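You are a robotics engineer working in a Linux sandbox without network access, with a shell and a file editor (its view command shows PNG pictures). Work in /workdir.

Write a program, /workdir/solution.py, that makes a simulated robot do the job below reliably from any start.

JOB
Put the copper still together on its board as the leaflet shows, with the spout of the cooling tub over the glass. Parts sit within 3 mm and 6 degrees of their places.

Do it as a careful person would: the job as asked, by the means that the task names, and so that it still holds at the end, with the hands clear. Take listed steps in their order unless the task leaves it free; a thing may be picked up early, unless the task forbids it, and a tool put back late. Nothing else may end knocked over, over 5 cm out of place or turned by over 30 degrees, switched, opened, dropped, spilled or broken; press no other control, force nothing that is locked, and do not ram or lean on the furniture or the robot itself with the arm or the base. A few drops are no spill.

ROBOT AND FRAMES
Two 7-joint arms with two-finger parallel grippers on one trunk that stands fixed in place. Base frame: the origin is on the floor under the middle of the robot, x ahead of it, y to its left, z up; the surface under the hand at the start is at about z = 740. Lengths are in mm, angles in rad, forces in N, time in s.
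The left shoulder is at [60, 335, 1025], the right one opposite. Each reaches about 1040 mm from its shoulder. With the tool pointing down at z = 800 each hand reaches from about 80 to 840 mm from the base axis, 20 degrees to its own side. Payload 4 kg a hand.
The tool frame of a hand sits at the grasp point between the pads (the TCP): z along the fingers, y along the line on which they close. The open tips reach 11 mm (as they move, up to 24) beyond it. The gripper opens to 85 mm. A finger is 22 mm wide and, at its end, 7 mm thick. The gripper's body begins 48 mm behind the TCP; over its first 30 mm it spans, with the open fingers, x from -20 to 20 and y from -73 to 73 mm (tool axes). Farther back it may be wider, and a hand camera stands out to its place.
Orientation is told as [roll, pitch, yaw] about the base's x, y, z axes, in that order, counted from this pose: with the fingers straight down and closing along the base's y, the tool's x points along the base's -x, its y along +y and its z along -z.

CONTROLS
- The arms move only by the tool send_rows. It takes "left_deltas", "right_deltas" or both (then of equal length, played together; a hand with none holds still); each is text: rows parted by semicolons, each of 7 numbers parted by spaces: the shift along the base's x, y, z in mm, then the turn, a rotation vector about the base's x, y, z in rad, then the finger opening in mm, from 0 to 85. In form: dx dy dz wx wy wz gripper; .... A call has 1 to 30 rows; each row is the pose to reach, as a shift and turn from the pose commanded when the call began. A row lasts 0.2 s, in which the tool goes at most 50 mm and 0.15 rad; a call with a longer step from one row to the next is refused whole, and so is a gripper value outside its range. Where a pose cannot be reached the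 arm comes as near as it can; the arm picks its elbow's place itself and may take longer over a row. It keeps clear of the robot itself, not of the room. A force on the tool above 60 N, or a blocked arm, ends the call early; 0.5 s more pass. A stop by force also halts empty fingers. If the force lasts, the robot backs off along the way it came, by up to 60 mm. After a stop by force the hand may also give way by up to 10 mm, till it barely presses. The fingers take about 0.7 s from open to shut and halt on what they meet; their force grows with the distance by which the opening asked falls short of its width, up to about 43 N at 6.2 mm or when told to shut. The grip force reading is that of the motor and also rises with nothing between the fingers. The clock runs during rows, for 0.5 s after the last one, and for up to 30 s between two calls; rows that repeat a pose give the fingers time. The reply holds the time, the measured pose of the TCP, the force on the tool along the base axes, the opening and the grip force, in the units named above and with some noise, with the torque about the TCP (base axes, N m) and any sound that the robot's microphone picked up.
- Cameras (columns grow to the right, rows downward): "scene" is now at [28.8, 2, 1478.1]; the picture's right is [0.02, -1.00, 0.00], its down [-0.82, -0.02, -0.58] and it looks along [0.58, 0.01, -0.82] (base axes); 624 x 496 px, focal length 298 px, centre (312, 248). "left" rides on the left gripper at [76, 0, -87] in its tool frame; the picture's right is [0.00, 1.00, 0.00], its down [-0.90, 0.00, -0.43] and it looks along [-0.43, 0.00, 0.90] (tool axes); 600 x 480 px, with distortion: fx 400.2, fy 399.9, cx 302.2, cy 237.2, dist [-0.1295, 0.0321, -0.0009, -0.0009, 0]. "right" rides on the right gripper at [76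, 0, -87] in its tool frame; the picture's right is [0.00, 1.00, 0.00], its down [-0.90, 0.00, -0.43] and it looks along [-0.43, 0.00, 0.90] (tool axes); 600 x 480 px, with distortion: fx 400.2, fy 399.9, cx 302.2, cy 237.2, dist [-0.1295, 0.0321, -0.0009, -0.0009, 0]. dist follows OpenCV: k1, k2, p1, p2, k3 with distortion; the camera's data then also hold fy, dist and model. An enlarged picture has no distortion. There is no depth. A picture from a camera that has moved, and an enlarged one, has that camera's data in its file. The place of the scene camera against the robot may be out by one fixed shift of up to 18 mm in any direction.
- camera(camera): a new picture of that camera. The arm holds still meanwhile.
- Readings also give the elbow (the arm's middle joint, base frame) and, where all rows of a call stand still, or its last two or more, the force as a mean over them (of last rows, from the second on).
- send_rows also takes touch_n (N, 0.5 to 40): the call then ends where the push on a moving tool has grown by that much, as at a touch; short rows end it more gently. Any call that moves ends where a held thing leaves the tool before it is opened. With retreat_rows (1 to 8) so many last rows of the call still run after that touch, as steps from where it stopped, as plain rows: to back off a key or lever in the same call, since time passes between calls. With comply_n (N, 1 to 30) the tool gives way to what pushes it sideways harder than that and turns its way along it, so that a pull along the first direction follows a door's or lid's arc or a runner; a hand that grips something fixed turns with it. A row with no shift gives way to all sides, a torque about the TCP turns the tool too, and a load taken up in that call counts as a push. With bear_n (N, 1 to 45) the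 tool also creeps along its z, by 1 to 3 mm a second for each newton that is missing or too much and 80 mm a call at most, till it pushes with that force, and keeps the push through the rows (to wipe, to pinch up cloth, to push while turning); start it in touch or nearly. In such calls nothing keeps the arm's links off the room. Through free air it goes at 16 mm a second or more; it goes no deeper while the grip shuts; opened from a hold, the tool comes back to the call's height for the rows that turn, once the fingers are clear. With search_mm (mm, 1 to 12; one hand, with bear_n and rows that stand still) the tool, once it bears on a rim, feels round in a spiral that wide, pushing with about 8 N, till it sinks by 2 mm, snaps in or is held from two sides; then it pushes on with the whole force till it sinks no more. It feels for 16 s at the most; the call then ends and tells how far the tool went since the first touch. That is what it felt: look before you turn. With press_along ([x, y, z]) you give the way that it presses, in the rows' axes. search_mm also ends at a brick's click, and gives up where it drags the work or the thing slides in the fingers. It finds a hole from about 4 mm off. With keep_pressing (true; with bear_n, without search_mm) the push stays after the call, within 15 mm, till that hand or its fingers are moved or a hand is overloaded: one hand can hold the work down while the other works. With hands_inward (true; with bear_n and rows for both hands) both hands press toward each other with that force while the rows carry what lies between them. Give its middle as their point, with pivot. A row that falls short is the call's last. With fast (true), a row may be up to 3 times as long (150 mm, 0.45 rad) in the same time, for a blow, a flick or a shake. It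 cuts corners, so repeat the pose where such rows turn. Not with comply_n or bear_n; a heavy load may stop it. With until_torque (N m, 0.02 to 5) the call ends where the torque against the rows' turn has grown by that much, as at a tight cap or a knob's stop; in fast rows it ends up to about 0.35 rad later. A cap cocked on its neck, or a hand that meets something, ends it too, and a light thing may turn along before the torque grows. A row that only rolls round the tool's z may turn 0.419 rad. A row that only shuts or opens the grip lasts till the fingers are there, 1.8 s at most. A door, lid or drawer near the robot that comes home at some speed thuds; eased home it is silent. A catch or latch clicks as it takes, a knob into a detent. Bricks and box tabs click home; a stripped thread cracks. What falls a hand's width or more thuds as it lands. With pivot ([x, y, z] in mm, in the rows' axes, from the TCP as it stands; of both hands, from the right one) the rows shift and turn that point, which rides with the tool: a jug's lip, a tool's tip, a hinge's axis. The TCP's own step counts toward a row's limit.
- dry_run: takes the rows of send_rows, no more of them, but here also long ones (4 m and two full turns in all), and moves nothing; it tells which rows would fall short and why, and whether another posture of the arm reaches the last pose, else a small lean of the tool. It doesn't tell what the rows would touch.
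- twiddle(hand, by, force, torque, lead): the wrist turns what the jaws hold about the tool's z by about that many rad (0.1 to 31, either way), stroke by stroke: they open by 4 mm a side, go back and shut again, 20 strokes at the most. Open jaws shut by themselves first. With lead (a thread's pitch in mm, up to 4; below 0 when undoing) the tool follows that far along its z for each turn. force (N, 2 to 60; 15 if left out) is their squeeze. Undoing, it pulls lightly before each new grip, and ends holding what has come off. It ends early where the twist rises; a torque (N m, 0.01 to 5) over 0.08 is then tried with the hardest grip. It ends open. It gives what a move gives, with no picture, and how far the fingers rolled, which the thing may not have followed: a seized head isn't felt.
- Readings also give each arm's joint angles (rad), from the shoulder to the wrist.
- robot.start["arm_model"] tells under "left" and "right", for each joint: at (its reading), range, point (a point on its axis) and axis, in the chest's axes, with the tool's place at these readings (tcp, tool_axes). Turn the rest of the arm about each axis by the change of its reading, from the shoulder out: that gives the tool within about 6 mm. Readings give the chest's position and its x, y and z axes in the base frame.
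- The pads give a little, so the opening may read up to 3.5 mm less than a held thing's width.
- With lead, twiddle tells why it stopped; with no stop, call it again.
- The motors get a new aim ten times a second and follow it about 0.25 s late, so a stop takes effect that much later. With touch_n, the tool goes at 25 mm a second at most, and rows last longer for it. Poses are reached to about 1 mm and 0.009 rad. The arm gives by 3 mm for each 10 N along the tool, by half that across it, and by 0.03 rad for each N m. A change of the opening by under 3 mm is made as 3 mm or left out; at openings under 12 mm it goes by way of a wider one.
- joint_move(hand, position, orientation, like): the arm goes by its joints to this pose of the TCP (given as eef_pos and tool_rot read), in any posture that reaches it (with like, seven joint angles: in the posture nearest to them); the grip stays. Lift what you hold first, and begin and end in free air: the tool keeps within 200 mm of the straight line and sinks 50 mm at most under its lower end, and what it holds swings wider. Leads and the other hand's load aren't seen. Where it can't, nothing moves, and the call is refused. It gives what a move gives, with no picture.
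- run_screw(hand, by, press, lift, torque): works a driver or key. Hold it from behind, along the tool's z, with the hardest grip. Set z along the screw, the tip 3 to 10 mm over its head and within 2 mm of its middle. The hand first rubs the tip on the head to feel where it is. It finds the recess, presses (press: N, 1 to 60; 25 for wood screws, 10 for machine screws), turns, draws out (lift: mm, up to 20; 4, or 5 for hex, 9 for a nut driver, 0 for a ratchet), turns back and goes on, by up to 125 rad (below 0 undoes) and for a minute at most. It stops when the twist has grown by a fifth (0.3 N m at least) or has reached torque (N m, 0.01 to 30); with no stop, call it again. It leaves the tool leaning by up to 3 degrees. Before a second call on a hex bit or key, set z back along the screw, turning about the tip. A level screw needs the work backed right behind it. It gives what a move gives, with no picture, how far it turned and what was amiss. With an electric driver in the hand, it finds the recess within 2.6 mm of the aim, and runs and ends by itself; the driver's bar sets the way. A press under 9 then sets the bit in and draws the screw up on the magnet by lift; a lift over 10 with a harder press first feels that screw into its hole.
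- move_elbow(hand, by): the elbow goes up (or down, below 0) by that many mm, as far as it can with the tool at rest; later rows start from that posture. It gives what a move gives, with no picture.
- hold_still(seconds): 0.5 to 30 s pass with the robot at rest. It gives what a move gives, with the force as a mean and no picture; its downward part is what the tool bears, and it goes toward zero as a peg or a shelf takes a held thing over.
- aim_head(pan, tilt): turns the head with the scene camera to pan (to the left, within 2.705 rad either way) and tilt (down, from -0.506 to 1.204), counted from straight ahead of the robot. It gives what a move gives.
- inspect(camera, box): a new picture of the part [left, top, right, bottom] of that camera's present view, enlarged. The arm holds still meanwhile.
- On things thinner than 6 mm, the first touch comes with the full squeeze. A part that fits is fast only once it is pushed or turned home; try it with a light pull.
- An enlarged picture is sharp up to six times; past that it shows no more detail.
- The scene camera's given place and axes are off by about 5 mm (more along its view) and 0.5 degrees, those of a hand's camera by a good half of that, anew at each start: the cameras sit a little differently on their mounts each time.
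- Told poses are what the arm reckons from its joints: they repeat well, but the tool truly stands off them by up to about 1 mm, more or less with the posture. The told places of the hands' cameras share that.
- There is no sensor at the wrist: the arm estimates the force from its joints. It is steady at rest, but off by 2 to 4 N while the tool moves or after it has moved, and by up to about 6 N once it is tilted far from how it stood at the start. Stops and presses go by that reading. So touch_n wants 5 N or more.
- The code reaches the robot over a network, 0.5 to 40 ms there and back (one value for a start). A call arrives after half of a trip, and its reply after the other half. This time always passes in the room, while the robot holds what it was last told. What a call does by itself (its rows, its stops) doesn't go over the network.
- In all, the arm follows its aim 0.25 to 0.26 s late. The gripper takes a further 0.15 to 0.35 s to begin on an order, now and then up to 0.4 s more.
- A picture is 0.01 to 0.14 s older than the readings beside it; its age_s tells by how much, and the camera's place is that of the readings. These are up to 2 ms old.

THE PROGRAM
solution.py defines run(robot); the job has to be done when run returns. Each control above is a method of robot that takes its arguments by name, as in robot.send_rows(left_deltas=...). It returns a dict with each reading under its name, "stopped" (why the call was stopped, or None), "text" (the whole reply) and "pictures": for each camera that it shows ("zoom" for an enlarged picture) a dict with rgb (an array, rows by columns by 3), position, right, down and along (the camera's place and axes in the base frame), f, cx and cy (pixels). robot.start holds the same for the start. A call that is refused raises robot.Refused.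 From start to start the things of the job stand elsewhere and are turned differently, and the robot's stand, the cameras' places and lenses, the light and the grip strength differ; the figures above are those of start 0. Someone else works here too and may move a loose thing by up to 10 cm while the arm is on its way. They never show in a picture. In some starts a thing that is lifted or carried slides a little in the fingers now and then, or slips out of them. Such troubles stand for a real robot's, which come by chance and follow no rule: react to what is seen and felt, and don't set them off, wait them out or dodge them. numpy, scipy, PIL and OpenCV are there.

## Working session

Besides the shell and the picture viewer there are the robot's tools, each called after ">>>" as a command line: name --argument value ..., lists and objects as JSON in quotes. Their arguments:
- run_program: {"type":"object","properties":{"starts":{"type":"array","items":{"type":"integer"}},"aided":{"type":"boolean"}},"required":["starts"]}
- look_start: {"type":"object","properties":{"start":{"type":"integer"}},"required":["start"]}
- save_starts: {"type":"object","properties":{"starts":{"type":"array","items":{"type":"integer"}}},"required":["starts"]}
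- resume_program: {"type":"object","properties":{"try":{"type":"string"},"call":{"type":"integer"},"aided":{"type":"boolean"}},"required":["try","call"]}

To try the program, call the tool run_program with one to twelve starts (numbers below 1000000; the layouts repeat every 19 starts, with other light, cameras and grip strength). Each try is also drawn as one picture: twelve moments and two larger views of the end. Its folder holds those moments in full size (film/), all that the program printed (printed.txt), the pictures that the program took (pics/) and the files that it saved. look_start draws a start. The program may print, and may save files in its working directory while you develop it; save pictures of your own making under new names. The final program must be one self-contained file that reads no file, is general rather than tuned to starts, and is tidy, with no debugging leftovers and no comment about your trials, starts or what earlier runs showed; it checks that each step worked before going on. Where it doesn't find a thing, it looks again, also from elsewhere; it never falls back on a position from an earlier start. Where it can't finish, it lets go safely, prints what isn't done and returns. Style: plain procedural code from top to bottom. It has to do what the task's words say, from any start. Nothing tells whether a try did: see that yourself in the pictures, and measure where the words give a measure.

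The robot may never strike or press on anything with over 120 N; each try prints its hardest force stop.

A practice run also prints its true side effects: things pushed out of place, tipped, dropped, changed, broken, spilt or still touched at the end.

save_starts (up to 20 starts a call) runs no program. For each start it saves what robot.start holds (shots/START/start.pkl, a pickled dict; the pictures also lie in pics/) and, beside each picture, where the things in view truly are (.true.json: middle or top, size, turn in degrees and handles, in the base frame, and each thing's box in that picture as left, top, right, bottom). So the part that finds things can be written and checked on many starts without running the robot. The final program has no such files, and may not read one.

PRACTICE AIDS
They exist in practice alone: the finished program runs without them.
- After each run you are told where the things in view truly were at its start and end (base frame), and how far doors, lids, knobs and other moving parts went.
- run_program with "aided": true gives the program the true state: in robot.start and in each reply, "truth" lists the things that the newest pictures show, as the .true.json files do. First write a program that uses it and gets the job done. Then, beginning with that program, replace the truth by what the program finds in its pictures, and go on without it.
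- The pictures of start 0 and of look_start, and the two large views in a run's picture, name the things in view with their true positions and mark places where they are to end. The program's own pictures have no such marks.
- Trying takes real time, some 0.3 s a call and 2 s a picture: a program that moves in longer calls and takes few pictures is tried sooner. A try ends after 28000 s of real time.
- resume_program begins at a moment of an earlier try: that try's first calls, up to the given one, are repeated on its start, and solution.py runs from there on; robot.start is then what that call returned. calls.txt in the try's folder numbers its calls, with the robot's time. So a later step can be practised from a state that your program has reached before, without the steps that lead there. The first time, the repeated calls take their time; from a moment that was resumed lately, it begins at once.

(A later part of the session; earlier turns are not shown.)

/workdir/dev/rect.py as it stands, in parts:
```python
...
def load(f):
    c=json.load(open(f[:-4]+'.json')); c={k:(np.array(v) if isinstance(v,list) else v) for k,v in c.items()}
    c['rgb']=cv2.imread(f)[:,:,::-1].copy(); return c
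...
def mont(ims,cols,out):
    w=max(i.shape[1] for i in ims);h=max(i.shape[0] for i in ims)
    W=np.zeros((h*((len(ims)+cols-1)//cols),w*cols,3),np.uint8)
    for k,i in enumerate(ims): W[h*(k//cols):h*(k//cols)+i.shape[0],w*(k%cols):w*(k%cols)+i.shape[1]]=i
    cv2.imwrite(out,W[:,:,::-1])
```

>>> run_program --starts '[22,23,24,26,27,28,29,30,31,32,34,36]' --aided true

```text
start 22: the program ran to its end; ended at 17 s after 14 calls; force stops 0; side effects: none; picture: runs/012_start22/film.png
truly, at the start (base frame, mm): still board middle [475.0, 2.0, 753.0], turned 96.0 degrees; spirit burner middle [392.0, 480.0, 758.0], turned 160.0 degrees; iron tripod middle [381.0, 310.0, 767.0], turned -6.0 degrees; iron tripod middle [320.0, -290.0, 767.0], turned -175.0 degrees; copper boiler middle [563.0, 412.0, 783.0], turned 88.0 degrees; brass sieve middle [305.0, 182.0, 759.0], turned 9.0 degrees; onion head middle [580.0, 255.0, 777.0], turned 69.0 degrees; tasting glass middle [436.0, -439.0, 762.0], turned 155.0 degrees; cooling tub middle [733.0, -332.0, 781.0], turned 171.0 degrees; copper coil middle [659.0, -166.0, 792.0], turned 100.0 degrees; swan neck middle [339.0, -1.0, 799.0], turned -94.0 degrees; dial thermometer middle [449.0, -320.0, 754.0], turned 12.0 degrees; pipe rest middle [339.0, -1.0, 768.0], turned -94.0 degrees; thermometer rest middle [330.0, -160.0, 749.0], turned -90.0 degrees; cider bottle middle [880.0, -420.0, 890.0], turned -133.0 degrees; leaflet middle [827.0, 191.0, 873.0], turned -96.0 degrees
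truly, at the end (base frame, mm): still board middle [475.0, 2.0, 753.0], turned 96.0 degrees; spirit burner middle [392.0, 480.0, 758.0], turned 160.0 degrees; iron tripod middle [381.0, 310.0, 767.0], turned -6.0 degrees; iron tripod middle [320.0, -290.0, 767.0], turned -175.0 degrees; copper boiler middle [563.0, 412.0, 783.0], turned 88.0 degrees; brass sieve middle [305.0, 182.0, 759.0], turned 9.0 degrees; onion head middle [580.0, 255.0, 777.0], turned 69.0 degrees; tasting glass middle [436.0, -439.0, 762.0], turned 155.0 degrees; cooling tub middle [733.0, -332.0, 781.0], turned 171.0 degrees; copper coil middle [659.0, -166.0, 792.0], turned 100.0 degrees; swan neck middle [339.0, -1.0, 799.0], turned -94.0 degrees; dial thermometer middle [449.0, -320.0, 754.0], turned 12.0 degrees

start 23: the program ran to its end; ended at 16 s after 14 calls; force stops 0; side effects: none; picture: runs/012_start23/film.png
truly, at the start (base frame, mm): still board middle [471.0, 8.0, 753.0], turned -88.0 degrees; spirit burner middle [322.0, 420.0, 758.0], turned -154.0 degrees; iron tripod middle [368.0, 283.0, 767.0], turned -20.0 degrees; iron tripod middle [398.0, -284.0, 767.0], turned -162.0 degrees; copper boiler middle [467.0, 425.0, 783.0], turned 88.0 degrees; brass sieve middle [340.0, 168.0, 759.0], turned -160.0 degrees; onion head middle [558.0, 252.0, 777.0], turned -73.0 degrees; tasting glass middle [547.0, -404.0, 762.0], turned -103.0 degrees; cooling tub middle [742.0, -342.0, 781.0], turned 2.0 degrees; copper coil middle [597.0, -238.0, 792.0], turned -65.0 degrees; swan neck middle [325.0, -7.0, 799.0], turned -89.0 degrees; dial thermometer middle [620.0, -112.0, 754.0], turned -35.0 degrees; pipe rest middle [325.0, -7.0, 768.0],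 turned -89.0 degrees; leaflet middle [766.0, 315.0, 873.0], turned -95.0 degrees; thermometer rest middle [330.0, -160.0, 749.0], turned -90.0 degrees
truly, at the end (base frame, mm): still board middle [471.0, 8.0, 753.0], turned -88.0 degrees; spirit burner middle [322.0, 420.0, 758.0], turned -154.0 degrees; iron tripod middle [368.0, 283.0, 767.0], turned -20.0 degrees; iron tripod middle [398.0, -284.0, 767.0], turned -162.0 degrees; copper boiler middle [467.0, 425.0, 783.0], turned 88.0 degrees; brass sieve middle [340.0, 168.0, 759.0], turned -160.0 degrees; onion head middle [558.0, 252.0, 777.0], turned -73.0 degrees; tasting glass middle [547.0, -404.0, 762.0], turned -103.0 degrees; cooling tub middle [742.0, -342.0, 781.0], turned 2.0 degrees; copper coil middle [597.0, -238.0, 792.0], turned -65.0 degrees; swan neck middle [325.0, -7.0, 799.0], turned -89.0 degrees; dial thermometer middle [620.0, -112.0, 754.0], turned -35.0 degrees

start 24: the program ran to its end; ended at 17 s after 14 calls; force stops 0; side effects: none; picture: runs/012_start24/film.png
truly, at the start (base frame, mm): still board middle [472.0, 80.0, 753.0], turned -89.0 degrees; spirit burner middle [329.0, 342.0, 758.0], turned 4.0 degrees; iron tripod middle [297.0, 508.0, 767.0], turned -148.0 degrees; iron tripod middle [422.0, -235.0, 767.0], turned -127.0 degrees; copper boiler middle [603.0, 409.0, 783.0], turned 173.0 degrees; brass sieve middle [349.0, 268.0, 759.0], turned -121.0 degrees; onion head middle [619.0, 188.0, 777.0], turned -54.0 degrees; tasting glass middle [303.0, -184.0, 762.0], turned 153.0 degrees; cooling tub middle [627.0, -327.0, 781.0], turned -147.0 degrees; copper coil middle [621.0, -146.0, 792.0], turned -60.0 degrees; swan neck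 middle [314.0, 79.0, 799.0], turned -97.0 degrees; dial thermometer middle [590.0, 47.0, 754.0], turned -78.0 degrees; leaflet middle [826.0, 339.0, 873.0], turned -96.0 degrees; pipe rest middle [314.0, 79.0, 768.0], turned -97.0 degrees; thermometer rest middle [330.0, -60.0, 749.0], turned -90.0 degrees; cider bottle middle [880.0, -320.0, 890.0], turned -133.0 degrees
truly, at the end (base frame, mm): still board middle [472.0, 80.0, 753.0], turned -89.0 degrees; spirit burner middle [329.0, 342.0, 758.0], turned 4.0 degrees; iron tripod middle [297.0, 508.0, 767.0], turned -148.0 degrees; iron tripod middle [422.0, -235.0, 767.0], turned -127.0 degrees; copper boiler middle [603.0, 409.0, 783.0], turned 173.0 degrees; brass sieve middle [349.0, 268.0, 759.0], turned -121.0 degrees; onion head middle [619.0, 188.0, 777.0], turned -54.0 degrees; tasting glass middle [303.0, -184.0, 762.0], turned 153.0 degrees; cooling tub middle [627.0, -327.0, 781.0], turned -147.0 degrees; copper coil middle [621.0, -146.0, 792.0], turned -60.0 degrees; swan neck middle [314.0, 79.0, 799.0], turned -97.0 degrees; dial thermometer middle [590.0, 47.0, 754.0], turned -78.0 degrees

start 26: the program ran to its end; ended at 17 s after 14 calls; force stops 0; side effects: none; picture: runs/012_start26/film.png
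truly, at the start (base frame, mm): still board middle [449.0, -120.0, 753.0], turned 89.0 degrees; spirit burner middle [400.0, 361.0, 758.0], turned 158.0 degrees; iron tripod middle [372.0, 240.0, 767.0], turned -95.0 degrees; iron tripod middle [407.0, -395.0, 767.0], turned 86.0 degrees; copper boiler middle [549.0, 235.0, 783.0], turned 75.0 degrees; brass sieve middle [454.0, 119.0, 759.0], turned -2.0 degrees; onion head middle [602.0, 1.0, 777.0], turned 83.0 degrees; tasting glass middle [443.0, -529.0, 762.0], turned 136.0 degrees; cooling tub middle [715.0, -420.0, 781.0], turned 137.0 degrees; copper coil middle [610.0, -125.0, 792.0], turned 109.0 degrees; swan neck middle [309.0, -20.0, 799.0], turned -98.0 degrees; dial thermometer middle [316.0, -363.0, 754.0], turned 34.0 degrees; thermometer rest middle [330.0, -260.0, 749.0], turned -90.0 degrees; pipe rest middle [309.0, -20.0, 768.0], turned -98.0 degrees; leaflet middle [750.0, 276.0, 873.0], turned -94.0 degrees
truly, at the end (base frame, mm): still board middle [449.0, -120.0, 753.0], turned 89.0 degrees; spirit burner middle [400.0, 361.0, 758.0], turned 158.0 degrees; iron tripod middle [372.0, 240.0, 767.0], turned -95.0 degrees; iron tripod middle [407.0, -395.0, 767.0], turned 86.0 degrees; copper boiler middle [549.0, 235.0, 783.0], turned 75.0 degrees; brass sieve middle [454.0, 119.0, 759.0], turned -2.0 degrees; onion head middle [602.0, 1.0, 777.0], turned 83.0 degrees; tasting glass middle [443.0, -529.0, 762.0], turned 136.0 degrees; cooling tub middle [715.0, -420.0, 781.0], turned 137.0 degrees; copper coil middle [610.0, -125.0, 792.0], turned 109.0 degrees; swan neck middle [309.0, -20.0, 799.0], turned -98.0 degrees; dial thermometer middle [316.0, -363.0, 754.0], turned 34.0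 degrees

start 27: the program ran to its end; ended at 16 s after 14 calls; force stops 0; side effects: none; picture: runs/012_start27/film.png
truly, at the start (base frame, mm): still board middle [453.0, 2.0, 753.0], turned -92.0 degrees; spirit burner middle [437.0, 250.0, 758.0], turned 83.0 degrees; iron tripod middle [311.0, 324.0, 767.0], turned -171.0 degrees; iron tripod middle [351.0, -278.0, 767.0], turned 104.0 degrees; copper boiler middle [473.0, 463.0, 783.0], turned 109.0 degrees; brass sieve middle [592.0, 50.0, 759.0], turned -165.0 degrees; onion head middle [613.0, -128.0, 777.0], turned -74.0 degrees; tasting glass middle [416.0, -408.0, 762.0], turned -7.0 degrees; cooling tub middle [607.0, -400.0, 781.0], turned -156.0 degrees; copper coil middle [576.0, -255.0, 792.0], turned 103.0 degrees; swan neck middle [339.0, 38.0, 799.0], turned -90.0 degrees; dial thermometer middle [430.0, -503.0, 754.0], turned 47.0 degrees; pipe rest middle [339.0, 38.0, 768.0], turned -90.0 degrees; thermometer rest middle [330.0, -160.0, 749.0], turned -90.0 degrees; cider bottle middle [850.0, -530.0, 890.0], turned -129.0 degrees; cider bottle middle [880.0, -420.0, 890.0], turned -133.0 degrees
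truly, at the end (base frame, mm): still board middle [453.0, 2.0, 753.0], turned -92.0 degrees; spirit burner middle [437.0, 250.0, 758.0], turned 83.0 degrees; iron tripod middle [311.0, 324.0, 767.0], turned -171.0 degrees; iron tripod middle [351.0, -278.0, 767.0], turned 104.0 degrees; copper boiler middle [473.0, 463.0, 783.0], turned 109.0 degrees; brass sieve middle [592.0, 50.0, 759.0], turned -165.0 degrees; onion head middle [613.0, -128.0, 777.0], turned -74.0 degrees; tasting glass middle [416.0, -408.0, 762.0], turned -7.0 degrees; cooling tub middle [607.0, -400.0, 781.0], turned -156.0 degrees; copper coil middle [576.0, -255.0, 792.0], turned 103.0 degrees; swan neck middle [339.0, 38.0, 799.0], turned -90.0 degrees; dial thermometer middle [430.0, -503.0, 754.0], turned 47.0 degrees

start 28: the program ran to its end; ended at 15 s after 14 calls; force stops 0; side effects: none; picture: runs/012_start28/film.png
truly, at the start (base frame, mm): still board middle [415.0, -14.0, 753.0], turned -90.0 degrees; spirit burner middle [340.0, 442.0, 758.0], turned -91.0 degrees; iron tripod middle [369.0, 235.0, 767.0], turned 10.0 degrees; iron tripod middle [347.0, -472.0, 767.0], turned 77.0 degrees; copper boiler middle [535.0, 361.0, 783.0], turned -160.0 degrees; brass sieve middle [358.0, 351.0, 759.0], turned 64.0 degrees; onion head middle [579.0, 185.0, 777.0], turned -100.0 degrees; tasting glass middle [300.0, -286.0, 762.0], turned 123.0 degrees; cooling tub middle [516.0, -535.0, 781.0], turned -75.0 degrees; copper coil middle [562.0, -168.0, 792.0], turned -100.0 degrees; swan neck middle [273.0, -49.0, 799.0], turned -93.0 degrees; dial thermometer middle [536.0, -266.0, 754.0], turned -85.0 degrees; cider bottle middle [830.0, -470.0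, 890.0], turned -133.0 degrees; cider bottle middle [800.0, -580.0, 890.0], turned -129.0 degrees; pipe rest middle [273.0, -49.0, 768.0], turned -93.0 degrees; leaflet middle [766.0, 244.0, 873.0], turned -91.0 degrees
truly, at the end (base frame, mm): still board middle [415.0, -14.0, 753.0], turned -90.0 degrees; spirit burner middle [340.0, 442.0, 758.0], turned -91.0 degrees; iron tripod middle [369.0, 235.0, 767.0], turned 10.0 degrees; iron tripod middle [347.0, -472.0, 767.0], turned 77.0 degrees; copper boiler middle [535.0, 361.0, 783.0], turned -160.0 degrees; brass sieve middle [358.0, 351.0, 759.0], turned 64.0 degrees; onion head middle [579.0, 185.0, 777.0], turned -100.0 degrees; tasting glass middle [300.0, -286.0, 762.0], turned 123.0 degrees; cooling tub middle [516.0, -535.0, 781.0], turned -75.0 degrees; copper coil middle [562.0, -168.0, 792.0], turned -100.0 degrees; swan neck middle [273.0, -49.0, 799.0], turned -93.0 degrees; dial thermometer middle [536.0, -266.0, 754.0], turned -85.0 degrees

start 29: the program ran to its end; ended at 16 s after 14 calls; force stops 0; side effects: none; picture: runs/012_start29/film.png
truly, at the start (base frame, mm): still board middle [448.0, 132.0, 753.0], turned -88.0 degrees; spirit burner middle [418.0, 588.0, 758.0], turned -101.0 degrees; iron tripod middle [350.0, 384.0, 767.0], turned -156.0 degrees; iron tripod middle [412.0, -185.0, 767.0], turned 152.0 degrees; copper boiler middle [552.0, 566.0, 783.0], turned -141.0 degrees; brass sieve middle [376.0, 506.0, 759.0], turned -124.0 degrees; onion head middle [595.0, 308.0, 777.0], turned 112.0 degrees; tasting glass middle [513.0, -344.0, 762.0], turned -61.0 degrees; cooling tub middle [571.0, -162.0, 781.0], turned 96.0 degrees;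 copper coil middle [630.0, 52.0, 792.0], turned -175.0 degrees; swan neck middle [307.0, 127.0, 799.0], turned -97.0 degrees; dial thermometer middle [291.0, -239.0, 754.0], turned -105.0 degrees; thermometer rest middle [330.0, -60.0, 749.0], turned -90.0 degrees; pipe rest middle [307.0, 127.0, 768.0], turned -97.0 degrees; leaflet middle [800.0, 420.0, 873.0], turned -87.0 degrees
truly, at the end (base frame, mm): still board middle [448.0, 132.0, 753.0], turned -88.0 degrees; spirit burner middle [418.0, 588.0, 758.0], turned -101.0 degrees; iron tripod middle [350.0, 384.0, 767.0], turned -156.0 degrees; iron tripod middle [412.0, -185.0, 767.0], turned 152.0 degrees; copper boiler middle [552.0, 566.0, 783.0], turned -141.0 degrees; brass sieve middle [376.0, 506.0, 759.0], turned -124.0 degrees; onion head middle [595.0, 308.0, 777.0], turned 112.0 degrees; tasting glass middle [513.0, -344.0, 762.0], turned -61.0 degrees; cooling tub middle [571.0, -162.0, 781.0], turned 96.0 degrees; copper coil middle [630.0, 52.0, 792.0], turned -175.0 degrees; swan neck middle [307.0, 127.0, 799.0], turned -97.0 degrees; dial thermometer middle [291.0, -239.0, 754.0], turned -105.0 degrees

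start 30: the program ran to its end; ended at 16 s after 14 calls; force stops 0; side effects: none; picture: runs/012_start30/film.png
truly, at the start (base frame, mm): still board middle [412.0, -16.0, 753.0], turned -89.0 degrees; spirit burner middle [342.0, 413.0, 758.0], turned 75.0 degrees; iron tripod middle [274.0, 238.0, 767.0], turned 83.0 degrees; iron tripod middle [419.0, -345.0, 767.0], turned -88.0 degrees; copper boiler middle [450.0, 400.0, 783.0], turned 180.0 degrees; brass sieve middle [272.0, 98.0, 759.0], turned 152.0 degrees; onion head middle [548.0, 81.0, 777.0], turned -113.0 degrees; tasting glass middle [398.0, -571.0, 762.0], turned -15.0 degrees; cooling tub middle [611.0, -366.0, 781.0], turned -16.0 degrees; copper coil middle [599.0, -88.0, 792.0], turned -52.0 degrees; swan neck middle [287.0, -55.0, 799.0], turned -85.0 degrees; dial thermometer middle [504.0, -290.0, 754.0], turned 167.0 degrees; leaflet middle [753.0, 263.0, 873.0], turned -91.0 degrees; thermometer rest middle [280.0, -210.0, 749.0], turned -90.0 degrees; pipe rest middle [287.0, -55.0, 768.0], turned -85.0 degrees
truly, at the end (base frame, mm): still board middle [412.0, -16.0, 753.0], turned -89.0 degrees; spirit burner middle [342.0, 413.0, 758.0], turned 75.0 degrees; iron tripod middle [274.0, 238.0, 767.0], turned 83.0 degrees; iron tripod middle [419.0, -345.0, 767.0], turned -88.0 degrees; copper boiler middle [450.0, 400.0, 783.0], turned 180.0 degrees; brass sieve middle [272.0, 98.0, 759.0], turned 152.0 degrees; onion head middle [548.0, 81.0, 777.0], turned -113.0 degrees; tasting glass middle [398.0, -571.0, 762.0], turned -15.0 degrees; cooling tub middle [611.0, -366.0, 781.0], turned -16.0 degrees; copper coil middle [599.0, -88.0, 792.0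], turned -52.0 degrees; swan neck middle [287.0, -55.0, 799.0], turned -85.0 degrees; dial thermometer middle [504.0, -290.0, 754.0], turned 167.0 degrees

start 31: the program ran to its end; ended at 16 s after 14 calls; force stops 0; side effects: none; picture: runs/012_start31/film.png
truly, at the start (base frame, mm): still board middle [511.0, 73.0, 753.0], turned -94.0 degrees; spirit burner middle [630.0, 300.0, 758.0], turned 81.0 degrees; iron tripod middle [388.0, 336.0, 767.0], turned 72.0 degrees; iron tripod middle [493.0, -207.0, 767.0], turned 5.0 degrees; copper boiler middle [517.0, 503.0, 783.0], turned 25.0 degrees; brass sieve middle [665.0, 201.0, 759.0], turned -146.0 degrees; onion head middle [662.0, 55.0, 777.0], turned 9.0 degrees; tasting glass middle [477.0, -375.0, 762.0], turned 81.0 degrees; cooling tub middle [609.0, -383.0, 781.0], turned 83.0 degrees; copper coil middle [639.0, -204.0, 792.0], turned -6.0 degrees; swan neck middle [348.0, 36.0, 799.0], turned -89.0 degrees; dial thermometer middle [658.0, -50.0, 754.0], turned 26.0 degrees; thermometer rest middle [380.0, -110.0, 749.0], turned -90.0 degrees; pipe rest middle [348.0, 36.0, 768.0], turned -89.0 degrees; leaflet middle [865.0, 278.0, 873.0], turned -86.0 degrees
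truly, at the end (base frame, mm): still board middle [511.0, 73.0, 753.0], turned -94.0 degrees; spirit burner middle [630.0, 300.0, 758.0], turned 81.0 degrees; iron tripod middle [388.0, 336.0, 767.0], turned 72.0 degrees; iron tripod middle [493.0, -207.0, 767.0], turned 5.0 degrees; copper boiler middle [517.0, 503.0, 783.0], turned 25.0 degrees; brass sieve middle [665.0, 201.0, 759.0], turned -146.0 degrees; onion head middle [662.0, 55.0, 777.0], turned 9.0 degrees; tasting glass middle [477.0, -375.0, 762.0], turned 81.0 degrees; cooling tub middle [609.0, -383.0, 781.0], turned 83.0 degrees; copper coil middle [639.0, -204.0, 792.0], turned -6.0 degrees; swan neck middle [348.0, 36.0, 799.0], turned -89.0 degrees; dial thermometer middle [658.0, -50.0, 754.0], turned 26.0 degrees

start 32: the program ran to its end; ended at 17 s after 14 calls; force stops 0; side effects: none; picture: runs/012_start32/film.png
truly, at the start (base frame, mm): still board middle [404.0, 39.0, 753.0], turned -88.0 degrees; spirit burner middle [433.0, 401.0, 758.0], turned -36.0 degrees; iron tripod middle [304.0, 344.0, 767.0], turned 2.0 degrees; iron tripod middle [320.0, -241.0, 767.0], turned -167.0 degrees; copper boiler middle [461.0, 571.0, 783.0], turned -37.0 degrees; brass sieve middle [249.0, 213.0, 759.0], turned 161.0 degrees; onion head middle [585.0, 158.0, 777.0], turned -146.0 degrees; tasting glass middle [353.0, -371.0, 762.0], turned 43.0 degrees; cooling tub middle [542.0, -292.0, 781.0], turned 71.0 degrees; copper coil middle [582.0, -114.0, 792.0], turned 142.0 degrees; swan neck middle [277.0, 67.0, 799.0], turned -87.0 degrees; dial thermometer middle [242.0, -111.0, 754.0], turned -101.0 degrees; thermometer rest middle [280.0, -110.0, 749.0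], turned -90.0 degrees; leaflet middle [789.0, 315.0, 873.0], turned -89.0 degrees; cider bottle middle [830.0, -370.0, 890.0], turned -133.0 degrees; pipe rest middle [277.0, 67.0, 768.0], turned -87.0 degrees
truly, at the end (base frame, mm): still board middle [404.0, 39.0, 753.0], turned -88.0 degrees; spirit burner middle [433.0, 401.0, 758.0], turned -36.0 degrees; iron tripod middle [304.0, 344.0, 767.0], turned 2.0 degrees; iron tripod middle [320.0, -241.0, 767.0], turned -167.0 degrees; copper boiler middle [461.0, 571.0, 783.0], turned -37.0 degrees; brass sieve middle [249.0, 213.0, 759.0], turned 161.0 degrees; onion head middle [585.0, 158.0, 777.0], turned -146.0 degrees; tasting glass middle [353.0, -371.0, 762.0], turned 43.0 degrees; cooling tub middle [542.0, -292.0, 781.0], turned 71.0 degrees; copper coil middle [582.0, -114.0, 792.0], turned 142.0 degrees; swan neck middle [277.0, 67.0, 799.0], turned -87.0 degrees; dial thermometer middle [242.0, -111.0, 754.0], turned -101.0 degrees

start 34: the program ran to its end; ended at 16 s after 14 calls; force stops 0; side effects: none; picture: runs/012_start34/film.png
truly, at the start (base frame, mm): still board middle [548.0, 24.0, 753.0], turned -172.0 degrees; spirit burner middle [497.0, 599.0, 758.0], turned -37.0 degrees; iron tripod middle [413.0, 381.0, 767.0], turned 108.0 degrees; iron tripod middle [333.0, -229.0, 767.0], turned 43.0 degrees; copper boiler middle [604.0, 465.0, 783.0], turned -89.0 degrees; brass sieve middle [324.0, 254.0, 759.0], turned -101.0 degrees; onion head middle [619.0, 300.0, 777.0], turned 129.0 degrees; tasting glass middle [448.0, -286.0, 762.0], turned 72.0 degrees; cooling tub middle [620.0, -369.0, 781.0], turned 72.0 degrees; copper coil middle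 [644.0, -144.0, 792.0], turned 155.0 degrees; swan neck middle [291.0, 83.0, 799.0], turned -90.0 degrees; dial thermometer middle [543.0, 187.0, 754.0], turned -100.0 degrees; thermometer rest middle [330.0, -60.0, 749.0], turned -90.0 degrees; pipe rest middle [291.0, 83.0, 768.0], turned -90.0 degrees; cider bottle middle [880.0, -320.0, 890.0], turned -133.0 degrees
truly, at the end (base frame, mm): still board middle [548.0, 24.0, 753.0], turned -172.0 degrees; spirit burner middle [497.0, 599.0, 758.0], turned -37.0 degrees; iron tripod middle [413.0, 381.0, 767.0], turned 108.0 degrees; iron tripod middle [333.0, -229.0, 767.0], turned 43.0 degrees; copper boiler middle [604.0, 465.0, 783.0], turned -89.0 degrees; brass sieve middle [324.0, 254.0, 759.0], turned -101.0 degrees; onion head middle [619.0, 300.0, 777.0], turned 129.0 degrees; tasting glass middle [448.0, -286.0, 762.0], turned 72.0 degrees; cooling tub middle [620.0, -369.0, 781.0], turned 72.0 degrees; copper coil middle [644.0, -144.0, 792.0], turned 155.0 degrees; swan neck middle [291.0, 83.0, 799.0], turned -90.0 degrees; dial thermometer middle [543.0, 187.0, 754.0], turned -100.0 degrees

start 36: the program ran to its end; ended at 17 s after 14 calls; force stops 0; side effects: none; picture: runs/012_start36/film.png
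truly, at the start (base frame, mm): still board middle [427.0, 153.0, 753.0], turned -89.0 degrees; spirit burner middle [312.0, 292.0, 758.0], turned -167.0 degrees; iron tripod middle [345.0, 401.0, 767.0], turned -179.0 degrees; iron tripod middle [343.0, -164.0, 767.0], turned 0.0 degrees; copper boiler middle [345.0, 557.0, 783.0], turned 167.0 degrees; brass sieve middle [474.0, 376.0, 759.0], turned -62.0 degrees; onion head middle [602.0, 194.0, 777.0], turned -89.0 degrees; tasting glass middle [352.0, -303.0, 762.0], turned -169.0 degrees; cooling tub middle [582.0, -261.0, 781.0], turned 119.0 degrees; copper coil middle [613.0, 81.0, 792.0], turned -168.0 degrees; swan neck middle [283.0, 150.0, 799.0], turned -88.0 degrees; dial thermometer middle [340.0, -63.0, 754.0], turned -88.0 degrees; cider bottle middle [830.0, -270.0, 890.0], turned -133.0 degrees; thermometer rest middle [280.0, -10.0, 749.0], turned -90.0 degrees; pipe rest middle [283.0, 150.0, 768.0], turned -88.0 degrees; leaflet middle [660.0, 515.0, 873.0], turned -86.0 degrees
truly, at the end (base frame, mm): still board middle [427.0, 153.0, 753.0], turned -89.0 degrees; spirit burner middle [312.0, 292.0, 758.0], turned -167.0 degrees; iron tripod middle [345.0, 401.0, 767.0], turned -179.0 degrees; iron tripod middle [343.0, -164.0, 767.0], turned 0.0 degrees; copper boiler middle [345.0, 557.0, 783.0], turned 167.0 degrees; brass sieve middle [474.0, 376.0, 759.0], turned -62.0 degrees; onion head middle [602.0, 194.0, 777.0], turned -89.0 degrees; tasting glass middle [352.0, -303.0, 762.0], turned -169.0 degrees; cooling tub middle [582.0, -261.0, 781.0], turned 119.0 degrees; copper coil middle [613.0, 81.0, 792.0], turned -168.0 degrees; swan neck middle [283.0, 150.0, 799.0], turned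 -88.0 degrees; dial thermometer middle [340.0, -63.0, 754.0], turned -88.0 degrees
```

```bash
cd /workdir; python3 -c "
import sys,glob;sys.path.insert(0,'dev')
import pickle
from rect import mont
fs=sorted(glob.glob('runs/011_*/views.pkl')+glob.glob('runs/012_*/views.pkl'))
print([f.split('/')[1] for f in fs])
mont([pickle.load(open(f,'rb'))[0][0]['rgb'][40:400] for f in fs[:12]],3,'pics/a.png')
print([t for t in pickle.load(open(fs[2],'rb'))[1] if 'leaf' in t['name']])
"
```

```text
['011_start0', '011_start1', '011_start2', '011_start6', '012_start22', '012_start23', '012_start24', '012_start26', '012_start27', '012_start28', '012_start29', '012_start30', '012_start31', '012_start32', '012_start34', '012_start36']
[]
```

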